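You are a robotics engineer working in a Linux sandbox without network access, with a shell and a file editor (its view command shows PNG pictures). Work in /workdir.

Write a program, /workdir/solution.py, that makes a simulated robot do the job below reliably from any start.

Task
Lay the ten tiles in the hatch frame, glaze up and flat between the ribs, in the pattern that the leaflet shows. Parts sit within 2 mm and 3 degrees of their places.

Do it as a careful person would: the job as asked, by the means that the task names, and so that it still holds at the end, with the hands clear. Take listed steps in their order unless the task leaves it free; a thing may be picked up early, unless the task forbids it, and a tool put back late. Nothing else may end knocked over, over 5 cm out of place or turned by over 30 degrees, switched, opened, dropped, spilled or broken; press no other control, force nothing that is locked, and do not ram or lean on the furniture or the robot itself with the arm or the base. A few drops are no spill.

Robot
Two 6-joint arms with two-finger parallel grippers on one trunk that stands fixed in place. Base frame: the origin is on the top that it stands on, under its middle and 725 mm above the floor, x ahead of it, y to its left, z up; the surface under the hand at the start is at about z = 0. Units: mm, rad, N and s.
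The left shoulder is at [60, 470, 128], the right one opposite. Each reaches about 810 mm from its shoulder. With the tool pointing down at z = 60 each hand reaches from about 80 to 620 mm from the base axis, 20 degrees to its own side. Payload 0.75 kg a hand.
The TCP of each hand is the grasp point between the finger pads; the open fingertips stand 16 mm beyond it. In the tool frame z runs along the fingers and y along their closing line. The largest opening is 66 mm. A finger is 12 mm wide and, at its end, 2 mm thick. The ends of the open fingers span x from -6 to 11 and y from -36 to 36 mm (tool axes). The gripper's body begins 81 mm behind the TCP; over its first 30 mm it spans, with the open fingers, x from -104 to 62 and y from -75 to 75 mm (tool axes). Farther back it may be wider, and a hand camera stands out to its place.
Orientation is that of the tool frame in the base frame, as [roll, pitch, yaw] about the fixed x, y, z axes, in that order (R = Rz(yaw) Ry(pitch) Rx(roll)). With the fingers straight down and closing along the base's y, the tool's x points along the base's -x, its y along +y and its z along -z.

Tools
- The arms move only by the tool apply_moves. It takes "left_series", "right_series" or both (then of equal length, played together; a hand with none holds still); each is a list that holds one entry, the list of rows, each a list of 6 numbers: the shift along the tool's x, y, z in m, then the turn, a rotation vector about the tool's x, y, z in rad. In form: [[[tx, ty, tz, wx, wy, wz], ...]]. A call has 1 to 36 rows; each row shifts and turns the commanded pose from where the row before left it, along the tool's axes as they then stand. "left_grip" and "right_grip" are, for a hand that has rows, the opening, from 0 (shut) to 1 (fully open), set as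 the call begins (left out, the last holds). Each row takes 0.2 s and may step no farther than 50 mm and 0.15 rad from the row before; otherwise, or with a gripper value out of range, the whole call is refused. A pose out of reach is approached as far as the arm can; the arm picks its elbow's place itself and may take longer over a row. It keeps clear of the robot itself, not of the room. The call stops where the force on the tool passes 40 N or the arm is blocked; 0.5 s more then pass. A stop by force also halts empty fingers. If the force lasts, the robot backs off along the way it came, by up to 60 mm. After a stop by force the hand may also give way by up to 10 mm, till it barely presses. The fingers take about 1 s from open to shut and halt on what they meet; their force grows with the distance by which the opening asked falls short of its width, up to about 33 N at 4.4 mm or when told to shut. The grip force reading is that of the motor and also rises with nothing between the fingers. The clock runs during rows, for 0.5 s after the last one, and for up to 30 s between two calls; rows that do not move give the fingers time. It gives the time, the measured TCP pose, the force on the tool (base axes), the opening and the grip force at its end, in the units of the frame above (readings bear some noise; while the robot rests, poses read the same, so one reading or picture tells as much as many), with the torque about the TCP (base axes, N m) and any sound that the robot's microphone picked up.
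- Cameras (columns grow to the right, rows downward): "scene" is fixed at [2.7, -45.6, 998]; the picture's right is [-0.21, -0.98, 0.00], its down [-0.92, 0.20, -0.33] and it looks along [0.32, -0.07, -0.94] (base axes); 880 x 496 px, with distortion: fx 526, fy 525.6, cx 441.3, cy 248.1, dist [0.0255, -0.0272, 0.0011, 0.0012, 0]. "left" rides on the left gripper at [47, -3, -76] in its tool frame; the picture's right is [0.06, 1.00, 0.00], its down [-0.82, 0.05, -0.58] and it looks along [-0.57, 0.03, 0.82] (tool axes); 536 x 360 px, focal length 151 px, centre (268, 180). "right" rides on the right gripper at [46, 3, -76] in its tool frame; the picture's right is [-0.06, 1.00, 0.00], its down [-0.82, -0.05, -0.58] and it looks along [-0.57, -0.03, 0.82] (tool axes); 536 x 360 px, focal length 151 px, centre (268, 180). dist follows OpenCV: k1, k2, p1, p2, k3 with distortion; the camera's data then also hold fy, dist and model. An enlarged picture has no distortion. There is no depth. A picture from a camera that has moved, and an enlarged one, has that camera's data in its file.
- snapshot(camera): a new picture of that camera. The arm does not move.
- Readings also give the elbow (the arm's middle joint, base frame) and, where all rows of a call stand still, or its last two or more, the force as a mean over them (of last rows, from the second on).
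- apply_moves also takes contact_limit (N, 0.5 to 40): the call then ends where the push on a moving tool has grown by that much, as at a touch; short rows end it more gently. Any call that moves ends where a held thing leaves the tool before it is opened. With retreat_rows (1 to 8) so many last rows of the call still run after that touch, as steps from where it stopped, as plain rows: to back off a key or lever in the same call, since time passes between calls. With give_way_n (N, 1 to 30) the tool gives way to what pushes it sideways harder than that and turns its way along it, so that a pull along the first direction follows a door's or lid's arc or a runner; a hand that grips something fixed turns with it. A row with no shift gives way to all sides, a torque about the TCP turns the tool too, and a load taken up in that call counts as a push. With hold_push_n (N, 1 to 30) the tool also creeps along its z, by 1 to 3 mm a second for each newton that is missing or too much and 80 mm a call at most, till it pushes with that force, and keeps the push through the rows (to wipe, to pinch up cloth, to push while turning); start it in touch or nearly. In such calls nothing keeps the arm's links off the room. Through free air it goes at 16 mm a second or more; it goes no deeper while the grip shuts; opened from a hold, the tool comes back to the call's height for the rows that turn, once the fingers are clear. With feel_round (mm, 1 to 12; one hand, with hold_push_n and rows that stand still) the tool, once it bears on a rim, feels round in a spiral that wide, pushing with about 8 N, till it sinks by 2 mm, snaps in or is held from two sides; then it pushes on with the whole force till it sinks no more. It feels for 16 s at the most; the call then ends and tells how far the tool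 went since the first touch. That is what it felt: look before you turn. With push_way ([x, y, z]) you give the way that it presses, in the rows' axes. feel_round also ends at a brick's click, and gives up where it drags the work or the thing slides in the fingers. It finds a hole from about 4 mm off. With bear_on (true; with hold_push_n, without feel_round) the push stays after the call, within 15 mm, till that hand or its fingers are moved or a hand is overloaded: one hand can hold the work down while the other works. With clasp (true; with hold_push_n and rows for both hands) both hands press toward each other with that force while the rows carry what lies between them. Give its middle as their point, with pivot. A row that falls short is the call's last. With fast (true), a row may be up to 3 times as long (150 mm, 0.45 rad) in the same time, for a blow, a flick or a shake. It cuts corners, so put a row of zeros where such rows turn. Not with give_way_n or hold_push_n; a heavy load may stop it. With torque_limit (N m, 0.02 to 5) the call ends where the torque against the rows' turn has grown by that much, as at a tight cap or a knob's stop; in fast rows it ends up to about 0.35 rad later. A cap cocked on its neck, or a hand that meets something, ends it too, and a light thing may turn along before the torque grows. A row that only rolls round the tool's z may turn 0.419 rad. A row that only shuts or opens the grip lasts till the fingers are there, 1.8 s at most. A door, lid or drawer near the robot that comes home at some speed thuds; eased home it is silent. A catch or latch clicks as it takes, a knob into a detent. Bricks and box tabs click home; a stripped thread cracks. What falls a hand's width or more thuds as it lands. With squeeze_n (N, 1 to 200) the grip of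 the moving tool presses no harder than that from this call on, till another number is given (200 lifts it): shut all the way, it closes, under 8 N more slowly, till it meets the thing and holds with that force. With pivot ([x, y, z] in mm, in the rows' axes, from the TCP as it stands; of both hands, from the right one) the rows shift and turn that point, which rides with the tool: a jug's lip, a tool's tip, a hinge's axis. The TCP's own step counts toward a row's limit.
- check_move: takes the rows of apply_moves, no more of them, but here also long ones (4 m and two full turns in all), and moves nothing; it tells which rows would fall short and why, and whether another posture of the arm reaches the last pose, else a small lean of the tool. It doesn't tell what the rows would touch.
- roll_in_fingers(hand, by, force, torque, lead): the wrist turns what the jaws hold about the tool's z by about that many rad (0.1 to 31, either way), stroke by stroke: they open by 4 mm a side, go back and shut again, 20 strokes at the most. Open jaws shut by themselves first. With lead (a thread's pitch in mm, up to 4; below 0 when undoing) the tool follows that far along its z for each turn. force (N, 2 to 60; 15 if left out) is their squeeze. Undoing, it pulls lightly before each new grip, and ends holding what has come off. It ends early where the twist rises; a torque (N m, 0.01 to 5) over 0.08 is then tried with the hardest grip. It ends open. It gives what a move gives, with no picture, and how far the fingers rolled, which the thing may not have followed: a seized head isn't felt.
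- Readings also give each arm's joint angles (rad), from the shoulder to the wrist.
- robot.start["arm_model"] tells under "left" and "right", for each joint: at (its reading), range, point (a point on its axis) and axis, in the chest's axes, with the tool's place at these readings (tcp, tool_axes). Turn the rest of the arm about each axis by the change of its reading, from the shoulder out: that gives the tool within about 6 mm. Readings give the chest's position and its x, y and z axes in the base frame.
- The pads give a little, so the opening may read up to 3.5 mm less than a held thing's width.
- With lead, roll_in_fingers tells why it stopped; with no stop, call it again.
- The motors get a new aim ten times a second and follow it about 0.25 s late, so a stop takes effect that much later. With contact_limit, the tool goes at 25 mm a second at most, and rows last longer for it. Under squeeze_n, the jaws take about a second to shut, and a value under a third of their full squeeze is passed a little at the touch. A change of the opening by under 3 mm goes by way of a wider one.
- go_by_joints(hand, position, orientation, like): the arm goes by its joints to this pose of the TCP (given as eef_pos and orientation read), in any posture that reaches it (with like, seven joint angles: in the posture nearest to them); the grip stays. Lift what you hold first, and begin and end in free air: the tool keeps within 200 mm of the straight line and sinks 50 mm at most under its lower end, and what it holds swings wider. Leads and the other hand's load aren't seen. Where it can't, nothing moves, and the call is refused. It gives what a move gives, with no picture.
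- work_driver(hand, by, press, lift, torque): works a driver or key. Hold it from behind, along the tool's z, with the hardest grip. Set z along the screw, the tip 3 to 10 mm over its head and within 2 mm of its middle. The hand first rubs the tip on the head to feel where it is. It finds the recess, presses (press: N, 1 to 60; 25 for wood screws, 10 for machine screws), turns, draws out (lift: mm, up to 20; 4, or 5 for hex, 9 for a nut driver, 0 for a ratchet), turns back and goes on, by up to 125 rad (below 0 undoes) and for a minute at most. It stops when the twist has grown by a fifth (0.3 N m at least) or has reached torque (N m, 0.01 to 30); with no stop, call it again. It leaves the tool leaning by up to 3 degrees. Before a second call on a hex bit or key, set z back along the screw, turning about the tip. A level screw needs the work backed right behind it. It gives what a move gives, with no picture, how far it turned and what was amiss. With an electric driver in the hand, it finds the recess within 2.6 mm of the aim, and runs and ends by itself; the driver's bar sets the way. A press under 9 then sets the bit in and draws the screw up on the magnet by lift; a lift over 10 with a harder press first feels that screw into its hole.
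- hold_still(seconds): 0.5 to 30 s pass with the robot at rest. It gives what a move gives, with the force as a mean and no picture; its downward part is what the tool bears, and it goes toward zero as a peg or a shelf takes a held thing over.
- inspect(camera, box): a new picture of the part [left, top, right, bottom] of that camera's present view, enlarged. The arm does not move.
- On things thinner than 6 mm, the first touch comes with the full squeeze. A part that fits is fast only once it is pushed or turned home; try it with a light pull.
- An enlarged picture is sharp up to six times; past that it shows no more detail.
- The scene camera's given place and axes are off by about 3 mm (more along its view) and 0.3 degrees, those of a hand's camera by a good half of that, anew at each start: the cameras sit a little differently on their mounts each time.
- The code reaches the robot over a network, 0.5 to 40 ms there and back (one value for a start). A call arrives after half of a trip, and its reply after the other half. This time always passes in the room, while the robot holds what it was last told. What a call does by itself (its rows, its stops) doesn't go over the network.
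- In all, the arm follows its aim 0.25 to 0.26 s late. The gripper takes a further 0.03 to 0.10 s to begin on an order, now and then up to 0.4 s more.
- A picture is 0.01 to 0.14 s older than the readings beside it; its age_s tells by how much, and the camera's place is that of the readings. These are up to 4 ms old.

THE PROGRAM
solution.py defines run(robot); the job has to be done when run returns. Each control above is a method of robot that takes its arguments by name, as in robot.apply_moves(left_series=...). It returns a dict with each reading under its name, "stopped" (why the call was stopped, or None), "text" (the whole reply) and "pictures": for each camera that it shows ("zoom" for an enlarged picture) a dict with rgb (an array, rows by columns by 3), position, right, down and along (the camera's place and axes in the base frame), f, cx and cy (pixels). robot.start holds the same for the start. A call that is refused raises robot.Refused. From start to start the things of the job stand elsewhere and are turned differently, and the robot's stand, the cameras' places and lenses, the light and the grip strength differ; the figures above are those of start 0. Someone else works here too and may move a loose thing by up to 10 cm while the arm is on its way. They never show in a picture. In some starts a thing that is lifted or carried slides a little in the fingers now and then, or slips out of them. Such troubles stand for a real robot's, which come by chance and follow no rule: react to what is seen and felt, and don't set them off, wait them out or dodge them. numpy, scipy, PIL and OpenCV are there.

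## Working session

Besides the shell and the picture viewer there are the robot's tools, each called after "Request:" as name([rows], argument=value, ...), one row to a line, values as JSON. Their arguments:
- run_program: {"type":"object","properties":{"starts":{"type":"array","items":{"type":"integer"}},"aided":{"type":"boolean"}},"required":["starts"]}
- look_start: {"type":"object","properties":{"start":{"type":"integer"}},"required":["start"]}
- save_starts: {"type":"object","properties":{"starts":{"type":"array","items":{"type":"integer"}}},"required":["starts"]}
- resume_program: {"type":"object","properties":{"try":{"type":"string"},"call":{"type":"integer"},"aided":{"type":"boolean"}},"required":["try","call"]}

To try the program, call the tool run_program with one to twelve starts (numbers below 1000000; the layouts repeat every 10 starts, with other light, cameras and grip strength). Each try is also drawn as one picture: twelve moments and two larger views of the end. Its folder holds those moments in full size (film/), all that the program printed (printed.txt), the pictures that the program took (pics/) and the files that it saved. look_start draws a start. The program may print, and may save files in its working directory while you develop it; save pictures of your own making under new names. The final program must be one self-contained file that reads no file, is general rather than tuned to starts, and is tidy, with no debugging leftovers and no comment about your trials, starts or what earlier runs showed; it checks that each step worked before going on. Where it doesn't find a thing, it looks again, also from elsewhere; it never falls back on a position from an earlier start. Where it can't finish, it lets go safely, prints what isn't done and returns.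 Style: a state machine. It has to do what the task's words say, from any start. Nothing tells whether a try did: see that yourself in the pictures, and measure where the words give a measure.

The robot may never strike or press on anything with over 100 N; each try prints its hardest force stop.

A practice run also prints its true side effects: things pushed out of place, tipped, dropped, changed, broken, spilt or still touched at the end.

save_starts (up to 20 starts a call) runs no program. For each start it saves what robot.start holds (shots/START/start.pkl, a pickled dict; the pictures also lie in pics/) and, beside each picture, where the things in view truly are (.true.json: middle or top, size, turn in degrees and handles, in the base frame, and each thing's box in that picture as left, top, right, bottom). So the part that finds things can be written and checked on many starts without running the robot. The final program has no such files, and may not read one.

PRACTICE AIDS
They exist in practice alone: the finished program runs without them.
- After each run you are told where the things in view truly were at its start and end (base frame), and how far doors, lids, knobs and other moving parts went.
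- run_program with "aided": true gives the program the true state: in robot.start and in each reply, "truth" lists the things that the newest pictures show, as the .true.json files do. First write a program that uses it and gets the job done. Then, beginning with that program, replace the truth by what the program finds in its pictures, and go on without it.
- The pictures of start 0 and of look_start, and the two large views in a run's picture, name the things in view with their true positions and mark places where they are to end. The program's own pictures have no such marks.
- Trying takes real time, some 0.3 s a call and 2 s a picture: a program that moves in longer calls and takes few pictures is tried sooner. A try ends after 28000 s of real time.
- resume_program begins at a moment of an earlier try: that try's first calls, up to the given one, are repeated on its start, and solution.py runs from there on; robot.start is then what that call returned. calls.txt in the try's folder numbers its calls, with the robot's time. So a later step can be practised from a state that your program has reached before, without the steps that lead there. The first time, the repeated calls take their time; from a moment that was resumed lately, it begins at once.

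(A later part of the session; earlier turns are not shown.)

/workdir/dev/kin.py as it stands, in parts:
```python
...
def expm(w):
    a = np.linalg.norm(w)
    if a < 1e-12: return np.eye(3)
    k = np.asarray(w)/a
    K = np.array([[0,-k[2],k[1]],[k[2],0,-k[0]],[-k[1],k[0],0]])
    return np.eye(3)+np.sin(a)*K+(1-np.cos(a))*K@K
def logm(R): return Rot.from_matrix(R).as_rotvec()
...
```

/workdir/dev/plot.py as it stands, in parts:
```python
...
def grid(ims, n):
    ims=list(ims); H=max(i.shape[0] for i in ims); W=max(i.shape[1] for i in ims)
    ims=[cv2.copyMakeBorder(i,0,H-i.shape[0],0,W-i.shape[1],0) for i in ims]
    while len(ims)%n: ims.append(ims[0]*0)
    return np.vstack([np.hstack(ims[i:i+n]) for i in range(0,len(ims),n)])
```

View /workdir/v/a.png

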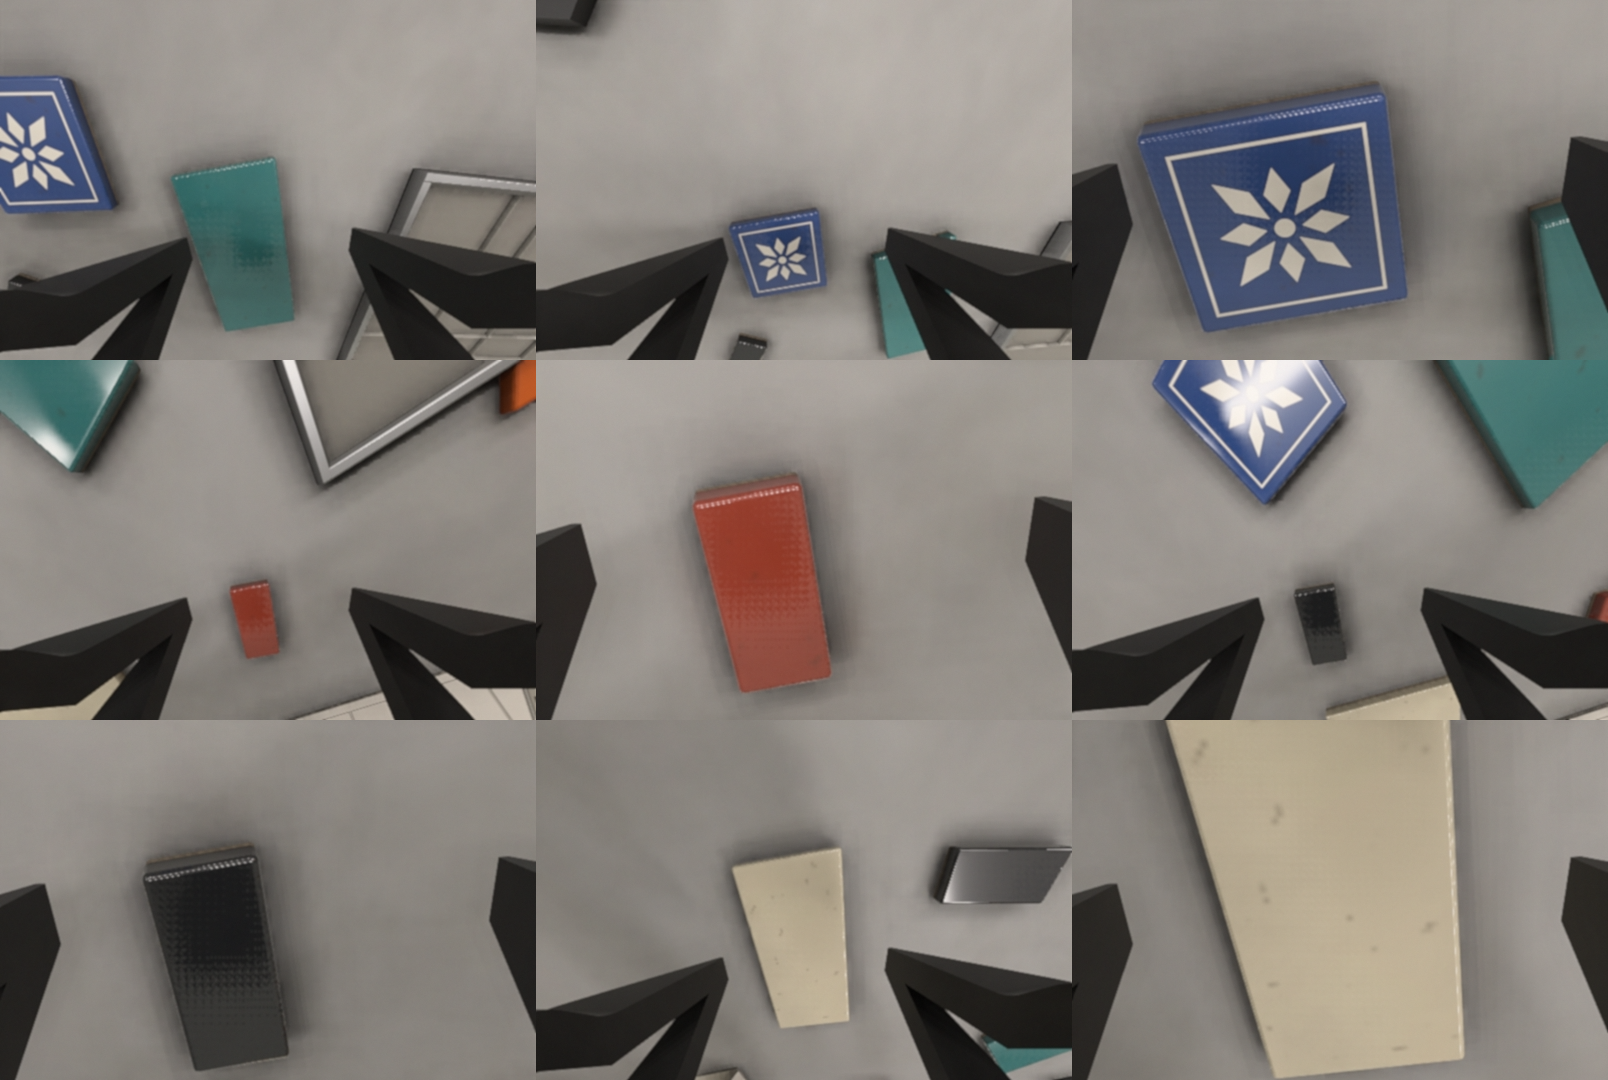

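```bash
cd /workdir && cat > dev/fit0.py <<'EOF'
import numpy as np, cv2, sys
sys.path.insert(0,'/workdir/dev')
from kin import *
from scipy.ndimage import gaussian_filter1d
def pose(R, p):
    T = np.eye(4); T[:3,:3] = R; T[:3,3] = p; return T
def inv(T): return pose(T[:3,:3].T, -T[:3,:3].T@T[:3,3])
def twist(x): return pose(expm(x[3:]), x[:3])
def untwist(T): return np.r_[T[:3,3], logm(T[:3,:3])]
def rz(a): return expm([0,0,a])
def cam_pose(p):
    u,_,vt = np.linalg.svd(np.array([p['right'],p['down'],p['along']]).T)
    return pose(u@vt, p['position'])
OFF=[-0.5]
def project(pic, T, P):
    X = P@T[:3,:3].T+T[:3,3]
    return pic['f']*X[:,:2]/X[:,2:]+[pic['cx']+OFF[0],pic['cy']+OFF[0]]
def jac(pic, T, P, n):
    X = P@T[:3,:3].T+T[:3,3]
    g = pic['f']/X[:,2:]*np.c_[n, -(n*X[:,:2]).sum(1)/X[:,2]]@T[:3,:3]
    return np.c_[g, np.cross(P, g)]
RIBS = [((-52,-26),(-52,78)),((0,-78),(0,78)),((52,-78),(52,26)),((26,-78),(26,-26)),((-52,26),(104,26)),((-104,-26),(52,-26)),((-52,52),(0,52))]
def rib_samples(z):
    P=[];D=[]
    for a,b in RIBS:
        a=np.array(a,float);b=np.array(b,float);L=np.linalg.norm(b-a);d=(b-a)/L
        for k in range(int(round(L/26))):
            for t in (7.5,13,18.5):
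                P.append(np.r_[a+d*(26*k+t),z]);D.append(np.r_[d,0])
    return np.array(P),np.array(D)
def profiles(img, u, t, n, half, s):
    al = np.linspace(-1,1,7)
    g = u[:,None,None,:]+half[:,None,None,None]*al[None,None,:,None]*t[:,None,None,:]+s[None,:,None,None]*n[:,None,None,:]
    g = g.reshape(len(u),-1,2).astype(np.float32)
    v = cv2.remap(img, g[...,0], g[...,1], cv2.INTER_LINEAR, borderMode=cv2.BORDER_CONSTANT, borderValue=(np.nan,)*3)
    return v.reshape(len(u),len(s),7,-1).mean(2)
def fit_ribs(pic, T, sig, reaches=(30,10,4,3), hb=1.0, hh=3.0, z0=3.0, dbg=None):
    img = np.log(pic['rgb'].astype(np.float32).mean(2)+8)
    dark = cv2.dilate((pic['rgb'].max(2)<62).astype(np.uint8),np.ones((9,9)))
    img[dark>0]=np.nan
    rng=np.random.default_rng(0)
    P0,D=rib_samples(z0); W=np.cross(D,[0,0,1]); sig=np.array(sig,float)
    for it,L in enumerate(reaches):
        u=project(pic,T,P0); t=project(pic,T,P0+D*2.7)-u; half=np.linalg.norm(t,axis=1); t/=half[:,None]; n=np.c_[-t[:,1],t[:,0]]
        e=np.stack([((project(pic,T,P0+o)-u)*n).sum(1) for o in (W*hb,-W*hb,np.array([0,0,hh]))],1)
        mid=(e.max(1)+e.min(1))/2; w=e.max(1)-e.min(1)
        P=P0+np.array([0,0,hh/2])
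        s=np.arange(-L-8,L+8.01,.5)
        pr=profiles(img,u+n*mid[:,None],t,n,half,s)[...,0]
        r=np.zeros_like(pr)
        for i in range(len(pr)):
            sg=max(1.0,w[i]*.4)*2
            r[i]=-gaussian_filter1d(pr[i],sg,order=2,truncate=3)*sg**2
        r=np.nan_to_num(r); r[:,np.abs(s)>L]=0
        J=jac(pic,T,P,n)
        if L>5:
            rr=np.clip(r,0,.04); mu=np.zeros(6); C=np.diag(sig**2)*(1 if it==0 else .15)
            for k in range(8):
                X=rng.multivariate_normal(mu,C,3000)
                rs=gaussian_filter1d(rr,max(.5,6-k),axis=1)
                idx=np.clip(np.round((X@J.T-s[0])*2).astype(int),0,len(s)-1)
                sc=rs[np.arange(len(rs)),idx].sum(1); b=X[np.argsort(-sc)[:60]]
                mu=b[:5].mean(0); C=(b-mu).T@(b-mu)/60
            T=T@twist(mu); continue
        k=np.clip(r.argmax(1),1,len(s)-2); i=np.arange(len(r)); a,b,c=r[i,k-1],r[i,k],r[i,k+1]
        ok=(b>.012)&(a>0)&(c>0)
        d=s[k]+.5*np.where(ok,.5*(a-c)/(a-2*b+c-1e-9),0)
        x=np.zeros(6)
        for _ in range(6):
            res=d-J@x; wt=ok/(1+(res/.6)**2)/.4**2
            H=J.T@(J*wt[:,None])+np.diag(1/sig**2); x=np.linalg.solve(H,J.T@(wt*d))
        T=T@twist(x)
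    res=d-J@x
    return T,dict(n=int((ok&(np.abs(res)<1)).sum()),m=int(ok.sum()),rms=float(np.sqrt(np.mean(np.minimum(res[ok]**2,1)))) if ok.any() else 9,sd=np.sqrt(np.diag(np.linalg.inv(H))))
def draw(pic,T,segs,im=None,k=1,col=(0,0,255)):
    if im is None: im=cv2.resize(pic['rgb'][...,::-1],None,fx=k,fy=k,interpolation=cv2.INTER_CUBIC)
    for a,b in segs:
        P=np.linspace(a,b,25); P=P[(P@T[2,:3]+T[2,3])>10]
        for u in (project(pic,T,P)+.5)*k-.5:
            if np.abs(u).max()<5000: cv2.circle(im,tuple(int(round(v)) for v in u),0 if k>1 else 1,col,-1)
    return im
def box(hx,hy,z): 
    c=[(-hx,-hy,z),(hx,-hy,z),(hx,hy,z),(-hx,hy,z)]
    return [(c[i],c[(i+1)%4]) for i in range(4)]
EOF
cat > dev/an3.py <<'EOF'
import pickle
from fit0 import *; from plot import *; from base import read_pose
np.set_printoptions(precision=2, suppress=True, linewidth=200)
L=pickle.load(open('runs/006_start7/log.pkl','rb'))
yaw=np.radians(-87); F=pose(rz(yaw),np.array([321,-71,0])-rz(yaw)@[0,8.5,0])
ims=[];out=[];E=np.eye(4);last=None
for k,a,r,cmd in L:
    if k=='move': last=r
    if k=='look' and a['tag'] not in ('tile','tiled','side'):
        pic=r['pictures']['zoom']; Cw=cam_pose(pic)
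        best=None
        for E0 in ([E,np.eye(4)] if a['tag']=='cal' else [E]):
            T,i=fit_ribs(pic,inv(Cw@E0)@F,[7,7,6,.04,.04,.05] if a['tag']=='cal' else [3,3,3,.02,.02,.02],(30,12,4,3) if a['tag']=='cal' else (12,4,3,3))
            if best is None or i['n']>best[1]['n']: best=T,i
        T,i=best
        E1=inv(Cw)@F@inv(T)
        if i['n']>25: E=E1
        out.append((a['tag'],T,i,Cw,last,cmd['right'],pic))
        if a['tag']=='cal':
            print(i['n'],i['m'],'%.2f'%i['rms'],i['sd'][:3],np.degrees(i['sd'][3:]),E1[:3,3],np.degrees(logm(E1[:3,:3])))
            ims.append(draw(pic,T,[(np.r_[a_,6],np.r_[b,6]) for a_,b in RIBS]+box(109,83,13)))
pickle.dump(out,open('v/o6.pkl','wb'))
cv2.imwrite('v/a.png',grid(ims[::3]+ims[-1:],3))
EOF
PYTHONPATH=dev python3 dev/an3.py
```

```text
Traceback (most recent call last):
  File "/workdir/dev/an3.py", line 2, in <module>
    from fit0 import *; from plot import *; from base import read_pose
    ^^^^^^^^^^^^^^^^^^
  File "/workdir/dev/fit0.py", line 1, in <module>
    import numpy as np, cv2, sys
ModuleNotFoundError: No module named 'cv2'
```

View /workdir/v/a.png

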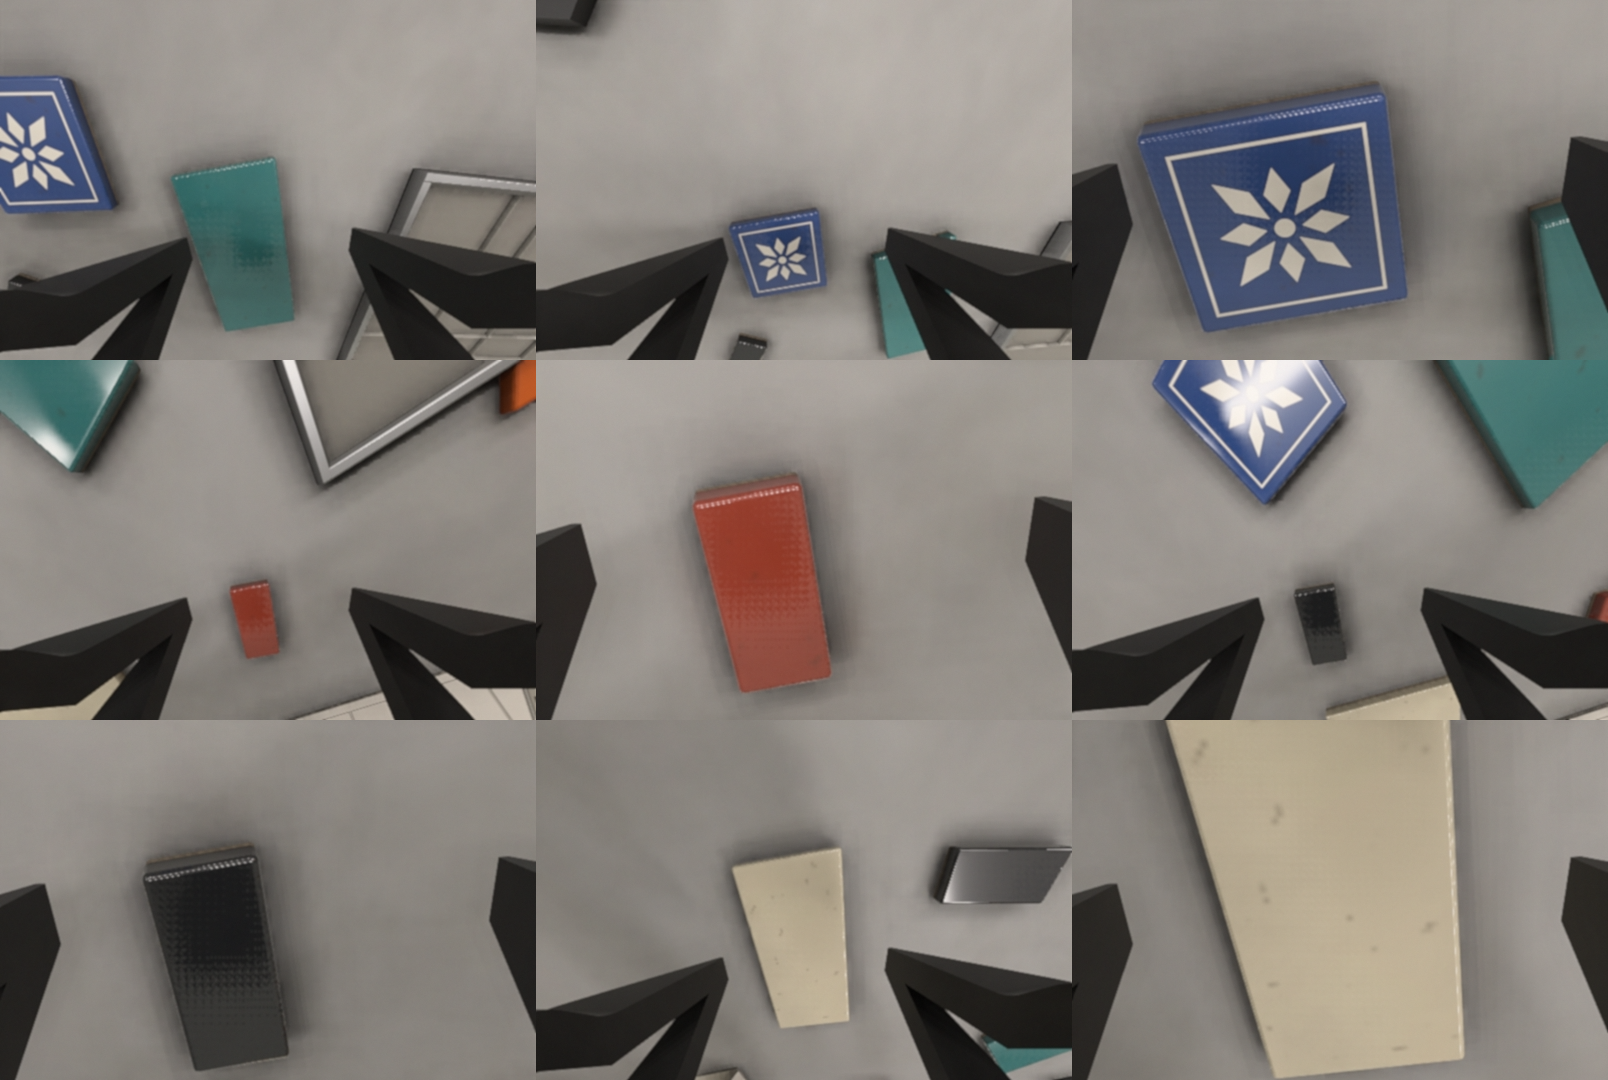

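```bash
cd /workdir && time python3 dev/an3.py
```

```text
17 37 0.81 [0.2  0.08 0.29] [0.39 0.4  0.09] [-28.3  -12.    17.01] [3.65 7.32 3.85]
29 48 0.71 [0.06 0.11 0.19] [0.29 0.25 0.09] [23.98 47.45 27.08] [19.6  -5.05 -3.77]
30 56 0.77 [0.09 0.09 0.31] [0.33 0.43 0.08] [24.62 70.9   6.74] [ 18.57 -10.03  -2.25]
36 62 0.73 [0.13 0.14 0.38] [0.31 0.37 0.11] [ 40.08 -21.79  -1.75] [ -6.65 -14.03  -8.54]
30 59 0.78 [0.16 0.08 0.28] [0.33 0.24 0.13] [ 96.15 -53.3  -36.52] [-21.31 -24.38 -16.2 ]
27 42 0.72 [0.11 0.16 0.62] [0.73 0.53 0.1 ] [ 84.55 -17.2  -36.18] [ -8.64 -27.14  -9.5 ]
34 58 0.75 [0.18 0.1  0.34] [0.25 0.28 0.08] [ 82.35 -44.3  -39.01] [-11.95 -21.79  -9.73]
25 47 0.76 [0.09 0.16 0.45] [0.46 0.29 0.12] [ 15.4  -66.12 -26.83] [-17.79  -1.79   3.41]
33 51 0.70 [0.08 0.1  0.26] [0.27 0.25 0.09] [ 57.18 -45.67 -63.39] [-16.61 -10.57  -5.8 ]
25 58 0.82 [0.26 0.32 0.57] [0.38 0.23 0.14] [ 98.42 -38.62 -51.98] [-12.9  -14.14 -12.38]
39 62 0.71 [0.15 0.27 0.42] [0.29 0.18 0.11] [ 48.64 -30.39 -57.06] [ -9.37 -13.66  -1.67]
37 63 0.72 [0.07 0.07 0.38] [0.89 0.51 0.09] [ 34.87  36.45 -21.78] [  2.91 -11.45  -2.75]
35 62 0.74 [0.34 0.2  0.7 ] [0.33 0.46 0.14] [-23.44  31.04 -32.44] [-1.91 -2.27  7.77]
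37 61 0.72 [0.11 0.11 0.34] [0.36 0.38 0.1 ] [ -1.79  26.74 -45.81] [-7.09 -7.82  2.24]
30 58 0.75 [0.17 0.25 0.59] [0.36 0.33 0.09] [ 51.93  38.69 -26.35] [ -2.44 -20.49 -13.29]
42 59 0.71 [0.08 0.15 0.42] [0.46 0.43 0.09] [-24.18  14.79   5.01] [5.98 0.54 6.08]
36 58 0.72 [0.13 0.08 0.3 ] [0.37 0.32 0.1 ] [-116.77   48.66   -9.68] [11.75 19.65 24.27]
35 65 0.75 [0.36 0.15 0.44] [0.27 0.23 0.15] [-190.     14.57   16.34] [13.09 30.14 34.02]
38 64 0.72 [0.17 0.12 0.36] [0.35 0.4  0.11] [-12.27  31.52 -14.92] [7.81 1.98 5.29]
37 64 0.73 [0.08 0.09 0.39] [0.79 0.64 0.08] [-26.62  24.07  -5.55] [12.79  4.86 10.37]
25 48 0.79 [0.11 0.07 0.24] [0.5  0.41 0.08] [ 6.98 68.47 27.3 ] [26.6  -9.19  2.12]
32 58 0.78 [0.08 0.11 0.31] [0.39 0.3  0.08] [ -9.26 -14.98 -23.69] [-10.04   5.69  -0.44]
33 61 0.77 [0.08 0.17 0.32] [0.3  0.22 0.09] [ 24.93 -55.8  -23.86] [-19.95  -3.57  -1.07]
34 58 0.73 [0.09 0.18 0.28] [0.21 0.19 0.1 ] [-23.23 -71.53  -3.73] [-28.99  10.73   3.11]
real	0m8.151s
user	0m14.927s
sys	0m0.581s
```

```bash
cd /workdir && cat > dev/an4.py <<'EOF'
import pickle
from fit0 import *; from plot import *; from base import read_pose
L=pickle.load(open('runs/006_start7/log.pkl','rb'))
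yaw=np.radians(-87); F=pose(rz(yaw),np.array([321,-71,0])-rz(yaw)@[0,8.5,0])
ims=[]
for k,a,r,cmd in L:
    if k=='look' and a['tag']=='cal':
        pic=r['pictures']['zoom']; Cw=cam_pose(pic)
        ims.append(draw(pic,inv(Cw)@F,[(np.r_[a_,6],np.r_[b,6]) for a_,b in RIBS]+box(109,83,13)))
cv2.imwrite('v/a.png',grid(ims[::4],3))
EOF
python3 dev/an4.py
```

```text
(no output)
```

View /workdir/v/a.png

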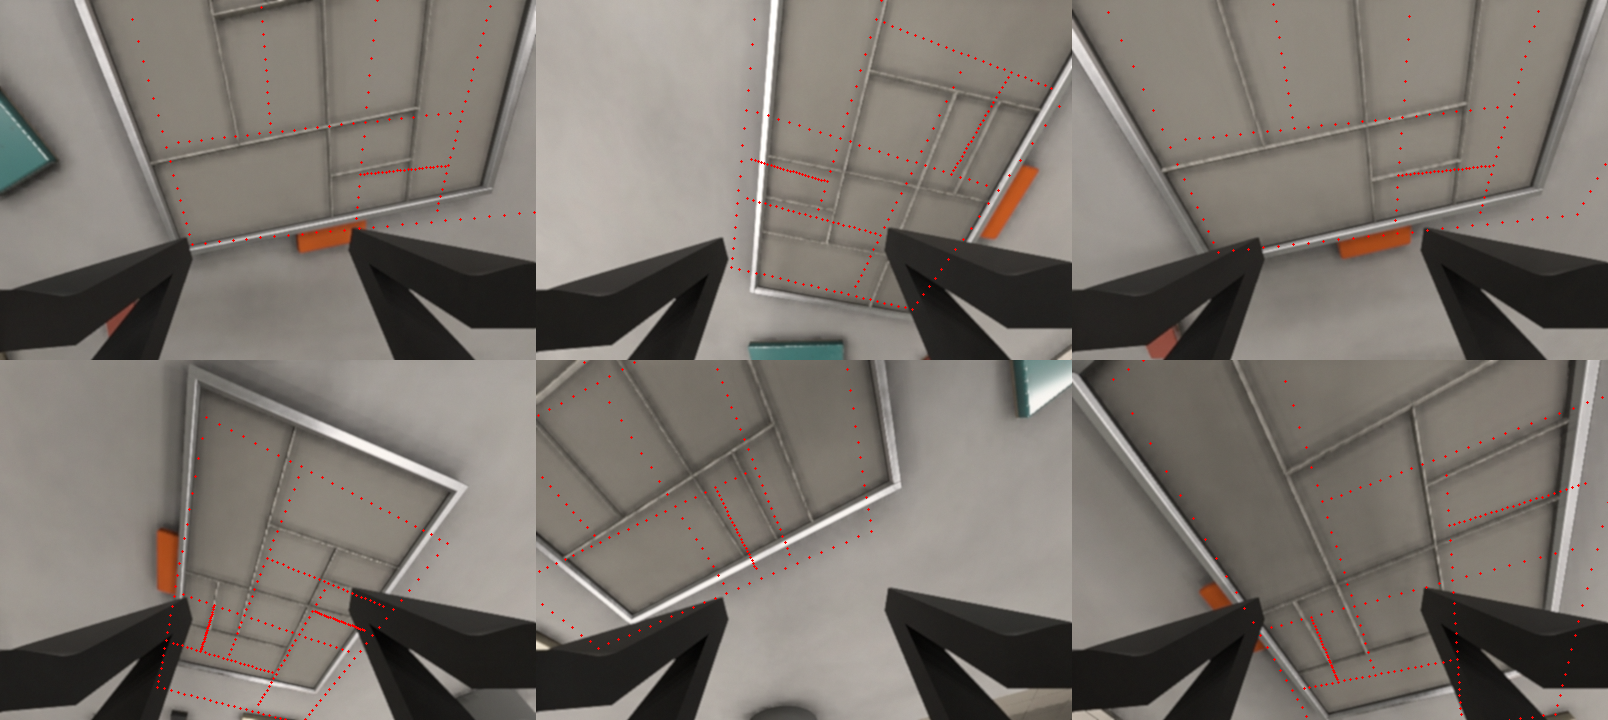

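```bash
cd /workdir && cat >> dev/fit0.py <<'EOF'
def seg_samples(segs, step):
    P=[];D=[]
    for a,b in segs:
        a=np.array(a,float);b=np.array(b,float);L=np.linalg.norm(b-a);n=max(1,int(round(L/step)))
        for k in range(n): P.append(a+(b-a)*(k+.5)/n);D.append((b-a)/L)
    return np.array(P),np.array(D)
def direction_field(pic, hidden=None, eps=.012):
    img=cv2.GaussianBlur(np.log(pic['rgb'].astype(np.float32)+10),(0,0),1.0)
    gx=cv2.Sobel(img,cv2.CV_32F,1,0)/8; gy=cv2.Sobel(img,cv2.CV_32F,0,1)/8
    a,b,c=(gx*gx).mean(2),(gy*gy).mean(2),(gx*gy).mean(2)
    G=np.dstack([a-b,2*c])/(a+b+eps**2)[...,None]
    if hidden is not None: G[hidden]=0
    return G
def coarse(pic,T,P,D,sig,G,blurs=(10,8,6,5,4,3,2,1.5),N=1500,seed=0):
    rng=np.random.default_rng(seed); h,w=G.shape[:2]
    X=(P@T[:3,:3].T+T[:3,3]); Dc=D@T[:3,:3].T
    u=project(pic,T,P); keep=(X[:,2]>20)&(np.abs(u-[w/2,h/2])<[w/2+40,h/2+40]).all(1); X=X[keep];Dc=Dc[keep]
    c=X.mean(0); mu=np.zeros(6); C=np.diag(np.array(sig,float)**2); C0=np.linalg.inv(C)
    X=(X-c).astype(np.float32);Dc=Dc.astype(np.float32)
    for k,b in enumerate(blurs):
        Gb=cv2.GaussianBlur(G,(0,0),b)
        S=rng.multivariate_normal(mu,C,N*(3 if k==0 else 1)); S[0]=mu
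        R=Rot.from_rotvec(S[:,3:]).as_matrix().astype(np.float32).transpose(0,2,1)
        Y=X@R+(c+S[:,:3])[:,None].astype(np.float32); E=Dc@R
        uv=Y[...,:2]/Y[...,2:]; t=E[...,:2]-uv*E[...,2:]
        g=cv2.remap(Gb,(uv*pic['f']+[pic['cx']-.5,pic['cy']-.5]).astype(np.float32),None,cv2.INTER_LINEAR)
        sc=(-(g[...,0]*(t[...,0]**2-t[...,1]**2)+g[...,1]*2*t[...,0]*t[...,1])/(t**2).sum(-1)).sum(1)
        o=np.argsort(-sc)[:40]; best=S[o[0]]; mu=S[o[:6]].mean(0); C=(S[o]-mu).T@(S[o]-mu)/40*1.2
    R=expm(mu[3:])
    return pose(R,c+mu[:3]-R@c)@T, sc.max()/len(X)
EOF
cat > dev/an3.py <<'EOF'
import pickle
from fit0 import *; from plot import *; from base import read_pose
np.set_printoptions(precision=2, suppress=True, linewidth=200)
L=pickle.load(open('runs/006_start7/log.pkl','rb'))
yaw=np.radians(-87); F=pose(rz(yaw),np.array([321,-71,0])-rz(yaw)@[0,8.5,0])
ims=[];out=[];E=np.eye(4);last=None
SEG=[(np.r_[a_,4.5],np.r_[b,4.5]) for a_,b in RIBS]+box(106.5,80.5,12)
P,D=seg_samples(SEG,9)
for k,a,r,cmd in L:
    if k=='move': last=r
    if k=='look' and a['tag'] not in ('tile','tiled','side'):
        pic=r['pictures']['zoom']; Cw=cam_pose(pic)
        dark = cv2.dilate((pic['rgb'].max(2)<55).astype(np.uint8),np.ones((9,9)))>0; dark[:220]=False
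        G=direction_field(pic,dark)
        if a['tag']=='cal' or out[-1][0]=='cal':
            T,sc=max((coarse(pic,inv(Cw)@F,P,D,[15,15,10,.05,.05,.05],G,(12,10,8,6,5,4,3,2,2,1.5),seed=s) for s in range(3)),key=lambda v:v[1])
        else:
            T,sc=coarse(pic,inv(Cw@E)@F,P,D,[2,2,2,.01,.01,.01],G,(3,2,1.5))
        T,i=fit_ribs(pic,T,[3,3,3,.02,.02,.02],(3,2.5,2))
        E=inv(Cw)@F@inv(T)
        out.append((a['tag'],T,i,Cw,last,cmd['right'],pic))
        if a['tag']=='cal':
            print('%.2f'%sc,i['n'],i['m'],'%.2f'%i['rms'],i['sd'][:3],np.degrees(i['sd'][3:]),E[:3,3],np.degrees(logm(E[:3,:3])))
            ims.append(draw(pic,T,[(np.r_[a_,6],np.r_[b,6]) for a_,b in RIBS]+box(109,83,13)))
pickle.dump(out,open('v/o6.pkl','wb'))
cv2.imwrite('v/a.png',grid(ims[::4],3))
EOF
time python3 dev/an3.py
```

```text
0.69 43 43 0.27 [0.16 0.07 0.38] [0.28 0.27 0.06] [ -5.86   5.57 -10.88] [1.19 2.92 7.47]
0.65 62 62 0.32 [0.06 0.04 0.18] [0.3  0.22 0.04] [-0.39  2.07 -9.74] [1.06 2.3  7.48]
0.53 39 45 0.47 [0.07 0.05 0.2 ] [0.46 0.21 0.06] [ 2.14 10.04  1.28] [7.23 2.45 7.41]
0.59 53 71 0.66 [0.06 0.12 0.31] [0.45 0.45 0.07] [11.69 20.88 10.88] [10.53 -5.97  2.38]
0.56 80 80 0.15 [0.04 0.07 0.17] [0.2  0.2  0.05] [-1.75 -2.53 -2.6 ] [ 5.43 -2.76  3.48]
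0.67 51 54 0.39 [0.08 0.08 0.27] [0.33 0.3  0.08] [-23.18  -9.11 -11.41] [2.22 4.23 8.4 ]
0.69 50 50 0.20 [0.07 0.05 0.2 ] [0.35 0.26 0.07] [-0.61  2.79 -8.68] [2.53 2.21 6.72]
0.68 64 69 0.46 [0.07 0.05 0.23] [0.29 0.26 0.05] [11.95  5.56 -7.34] [2.27 0.24 4.85]
0.72 39 39 0.12 [0.12 0.07 0.41] [0.32 0.35 0.06] [-4.41  4.88 -6.15] [2.25 2.77 8.56]
0.59 57 64 0.41 [0.09 0.06 0.23] [0.23 0.3  0.06] [18.35 14.67 -7.46] [-0.45 -3.77  4.01]
0.57 59 65 0.40 [0.07 0.07 0.26] [0.4  0.19 0.06] [ 4.07  3.3  -6.52] [-3.39  1.94  7.53]
0.61 56 56 0.11 [0.09 0.06 0.43] [0.34 0.38 0.06] [ 7.74  0.42 -7.01] [-5.58  0.19  4.82]
0.61 65 74 0.49 [0.24 0.1  0.42] [0.23 0.27 0.08] [-2.13  9.82 -0.32] [-4.13 -1.8   3.92]
0.53 40 41 0.39 [0.06 0.08 0.17] [0.24 0.2  0.08] [ 3.26 14.68  2.17] [-2.32 -3.04  4.63]
0.62 56 63 0.43 [0.07 0.06 0.22] [0.21 0.24 0.06] [ 17.13 -18.78   0.68] [-12.76  -6.04   3.83]
0.60 64 64 0.21 [0.09 0.11 0.27] [0.21 0.29 0.07] [ 2.84  6.7  -4.96] [-3.1  -6.8   0.68]
0.66 46 46 0.21 [0.09 0.05 0.32] [0.4  0.43 0.05] [3.65 7.38 0.43] [-4.56 -6.43  0.15]
0.59 71 72 0.34 [0.08 0.07 0.26] [0.27 0.31 0.05] [ 6.83  6.93 -3.  ] [-3.89 -7.62  0.59]
0.57 53 55 0.33 [0.08 0.07 0.18] [0.23 0.14 0.08] [12.34 11.83 -3.37] [-1.19 -2.71  5.02]
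0.60 57 57 0.16 [0.07 0.07 0.38] [0.53 0.38 0.06] [10.6   2.53 -6.7 ] [-4.85 -0.11  5.3 ]
0.54 51 55 0.45 [0.06 0.07 0.18] [0.36 0.27 0.08] [20.74 10.24  0.13] [-1.79 -4.73  3.76]
0.56 60 62 0.41 [0.05 0.06 0.19] [0.38 0.29 0.06] [ 9.83  3.3  -8.77] [3.51 0.32 5.31]
0.61 55 77 0.64 [0.1  0.08 0.35] [0.39 0.3  0.07] [-12.49   1.58   3.79] [4.39 5.98 9.11]
0.56 64 72 0.43 [0.07 0.07 0.29] [0.41 0.46 0.06] [  2.2    1.78 -14.46] [2.07 1.25 5.72]
real	0m31.345s
user	0m31.684s
sys	0m1.526s
```

View /workdir/v/a.png

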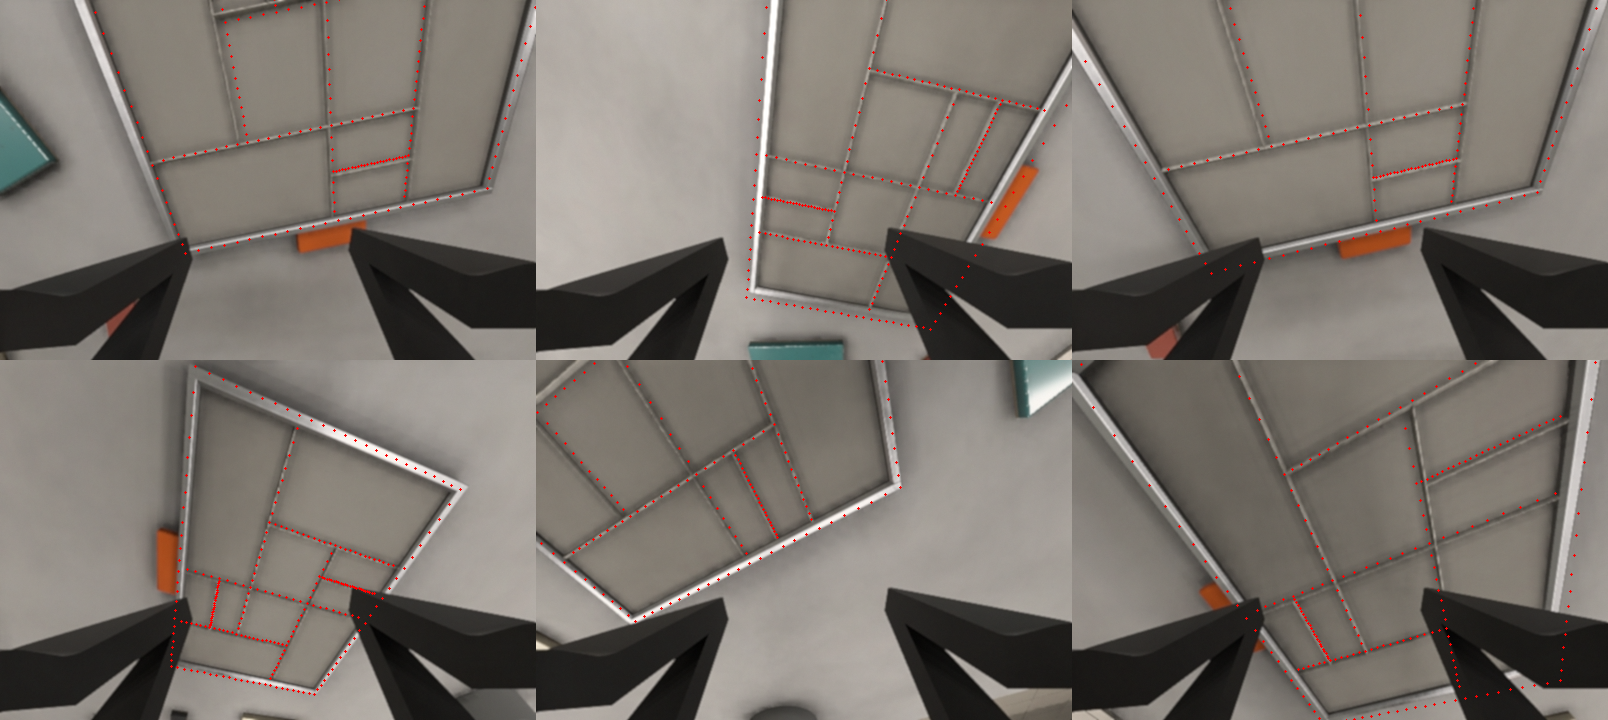

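```bash
cd /workdir && cat >> dev/fit0.py <<'EOF'
def solve(J,d,w,sig,scales):
    x=np.zeros(6)
    for c in scales:
        wt=w/(1+((d-J@x)/c)**2)**1
        H=J.T@(J*wt[:,None])+np.diag(1/np.array(sig,float)**2); x=np.linalg.solve(H,J.T@(wt*d))
    return x
def middle(pic,T,P,D,sig,G,reaches=(14,10,7),blur=3):
    Gb=cv2.GaussianBlur(G,(0,0),blur)
    for L in reaches:
        u=project(pic,T,P); t=project(pic,T,P+D*4)-u; half=np.linalg.norm(t,axis=1); t/=half[:,None]; n=np.c_[-t[:,1],t[:,0]]
        s=np.arange(-L,L+.01,.5)
        g=np.nan_to_num(profiles(Gb,u,t,n,half,s))
        r=g[...,0]*(n[:,:1]**2-n[:,1:]**2)+g[...,1]*2*n[:,:1]*n[:,1:]
        k=r.argmax(1); ok=(r.max(1)>.15)&(k>0)&(k<len(s)-1)
        T=T@twist(solve(jac(pic,T,P,n),s[k],ok/4.,sig,(10,6,4,3,2,2)))
    return T
EOF
sed -i 's/        T,i=fit_ribs(pic,T,\[3,3,3,.02,.02,.02\],(3,2.5,2))/        T=middle(pic,T,P,D,[8,8,8,.05,.05,.05],G); T,i=fit_ribs(pic,T,[5,5,5,.04,.04,.04],(4,4,3,2))/' dev/an3.py; time python3 dev/an3.py
```

```text
0.69 40 49 0.55 [0.11 0.09 0.25] [0.24 0.24 0.07] [-4.95 11.77 -6.51] [3.83 3.14 6.43]
0.65 62 62 0.32 [0.06 0.04 0.18] [0.31 0.23 0.04] [-0.34  2.06 -9.75] [1.05 2.28 7.47]
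0.53 44 48 0.44 [0.07 0.04 0.19] [0.32 0.21 0.06] [10.7  22.44  5.67] [12.12 -0.6   5.51]
0.59 59 69 0.56 [0.06 0.11 0.29] [0.46 0.52 0.08] [ 0.48  4.97 -3.53] [ 4.54 -2.5   3.71]
0.56 46 59 0.58 [0.07 0.09 0.3 ] [0.34 0.33 0.07] [13.26 30.19  5.13] [13.07 -6.27 -1.68]
0.67 52 60 0.41 [0.08 0.05 0.24] [0.44 0.66 0.06] [28.9  12.44 -9.86] [ 7.42 -9.86  0.44]
0.69 55 62 0.45 [0.06 0.05 0.18] [0.41 0.32 0.07] [ 14.94   0.42 -21.37] [-0.4  -2.45  4.13]
0.68 43 46 0.29 [0.14 0.05 0.29] [0.31 0.28 0.05] [ 2.19  2.37 -8.86] [1.32 2.01 6.38]
0.72 43 43 0.18 [0.08 0.05 0.3 ] [0.29 0.28 0.06] [-2.3  -1.14  3.67] [2.74 3.85 9.28]
0.59 57 64 0.41 [0.09 0.06 0.23] [0.24 0.31 0.06] [18.33 14.65 -7.47] [-0.45 -3.76  4.02]
0.57 48 50 0.30 [0.05 0.06 0.17] [0.3  0.22 0.07] [  0.32 -14.46  -5.23] [-9.49  2.38  8.73]
0.61 56 56 0.11 [0.09 0.06 0.44] [0.35 0.4  0.06] [ 7.84  0.35 -7.07] [-5.6   0.16  4.81]
0.61 67 80 0.62 [0.22 0.11 0.46] [0.26 0.32 0.08] [ 2.97  9.79 -3.57] [-4.13 -2.94  3.27]
0.53 31 39 0.63 [0.08 0.06 0.2 ] [0.27 0.26 0.08] [-1.18 -1.75  1.43] [-8.44 -1.33  5.76]
0.62 56 64 0.45 [0.07 0.06 0.22] [0.21 0.24 0.06] [ 17.15 -19.02   0.66] [-12.84  -6.04   3.83]
0.60 49 63 0.66 [0.1  0.12 0.3 ] [0.29 0.41 0.08] [ 5.14  5.36 -1.24] [-3.16 -7.24 -0.42]
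0.66 46 46 0.21 [0.09 0.05 0.34] [0.41 0.45 0.05] [3.8  7.22 0.43] [-4.6  -6.47  0.12]
0.59 71 71 0.32 [0.08 0.07 0.26] [0.28 0.33 0.05] [ 6.72  7.07 -2.92] [-3.84 -7.59  0.6 ]
0.57 63 75 0.59 [0.07 0.07 0.15] [0.18 0.14 0.06] [10.01  5.52 -3.72] [-2.79 -0.52  6.77]
0.60 56 62 0.36 [0.07 0.06 0.4 ] [0.55 0.44 0.06] [ 7.08  3.12 -6.17] [-4.61  0.69  5.86]
0.54 46 55 0.48 [0.06 0.07 0.19] [0.37 0.24 0.08] [29.95 14.51 -0.68] [-0.36 -8.    2.17]
0.56 47 58 0.59 [0.11 0.09 0.32] [0.41 0.39 0.07] [ 19.95   2.61 -15.52] [ 2.86 -2.89  3.88]
0.61 62 72 0.48 [0.08 0.05 0.29] [0.46 0.34 0.06] [12.52 25.3   8.32] [10.65 -0.78  5.78]
0.56 73 74 0.21 [0.06 0.07 0.21] [0.31 0.38 0.06] [ 4.11 -2.9  -1.39] [2.82 1.44 5.74]
real	0m27.495s
user	0m27.818s
sys	0m1.423s
```

```bash
cd /workdir && cat > dev/an4.py <<'EOF'
import pickle, json
from fit0 import *; from plot import *; from base import read_pose
np.set_printoptions(precision=2, suppress=True, linewidth=200)
pic=json.load(open('runs/002_start8/pics/002_zoom.json')); pic['rgb']=cv2.imread('runs/002_start8/pics/002_zoom.png')[...,::-1].copy()
yaw=np.radians(-98); F=pose(rz(yaw),np.array([351,-144,0])-rz(yaw)@[0,8.5,0])
SEG=[(np.r_[a_,4.5],np.r_[b,4.5]) for a_,b in RIBS]+box(106.5,80.5,12)
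P,D=seg_samples(SEG,9); G=direction_field(pic)
T,sc=coarse(pic,inv(cam_pose(pic))@F,P,D,[6,6,3,.001,.001,.01],G)
T,i=fit_ribs(pic,T,[3,3,3,.003,.003,.01],(5,4,3,2)); print(i, untwist(inv(F)@cam_pose(pic)@T))
im=draw(pic,T,[(np.r_[a_,6],np.r_[b,6]) for a_,b in RIBS]+box(109,83,13)+box(109,83,0)+box(104,78,3),k=3)
cv2.imwrite('v/a.png',grid([im[100:700,450:1250],im[100:700,1350:2150],im[850:1450,600:1400],im[700:1300,1450:2250]],2))
EOF
python3 dev/an4.py
```

```text
{'n': 47, 'm': 47, 'rms': 0.1328915307308163, 'sd': array([0.82, 0.2 , 0.64, 0.  , 0.  , 0.  ])} [11.07 -2.1   6.74  0.   -0.01  0.01]
```

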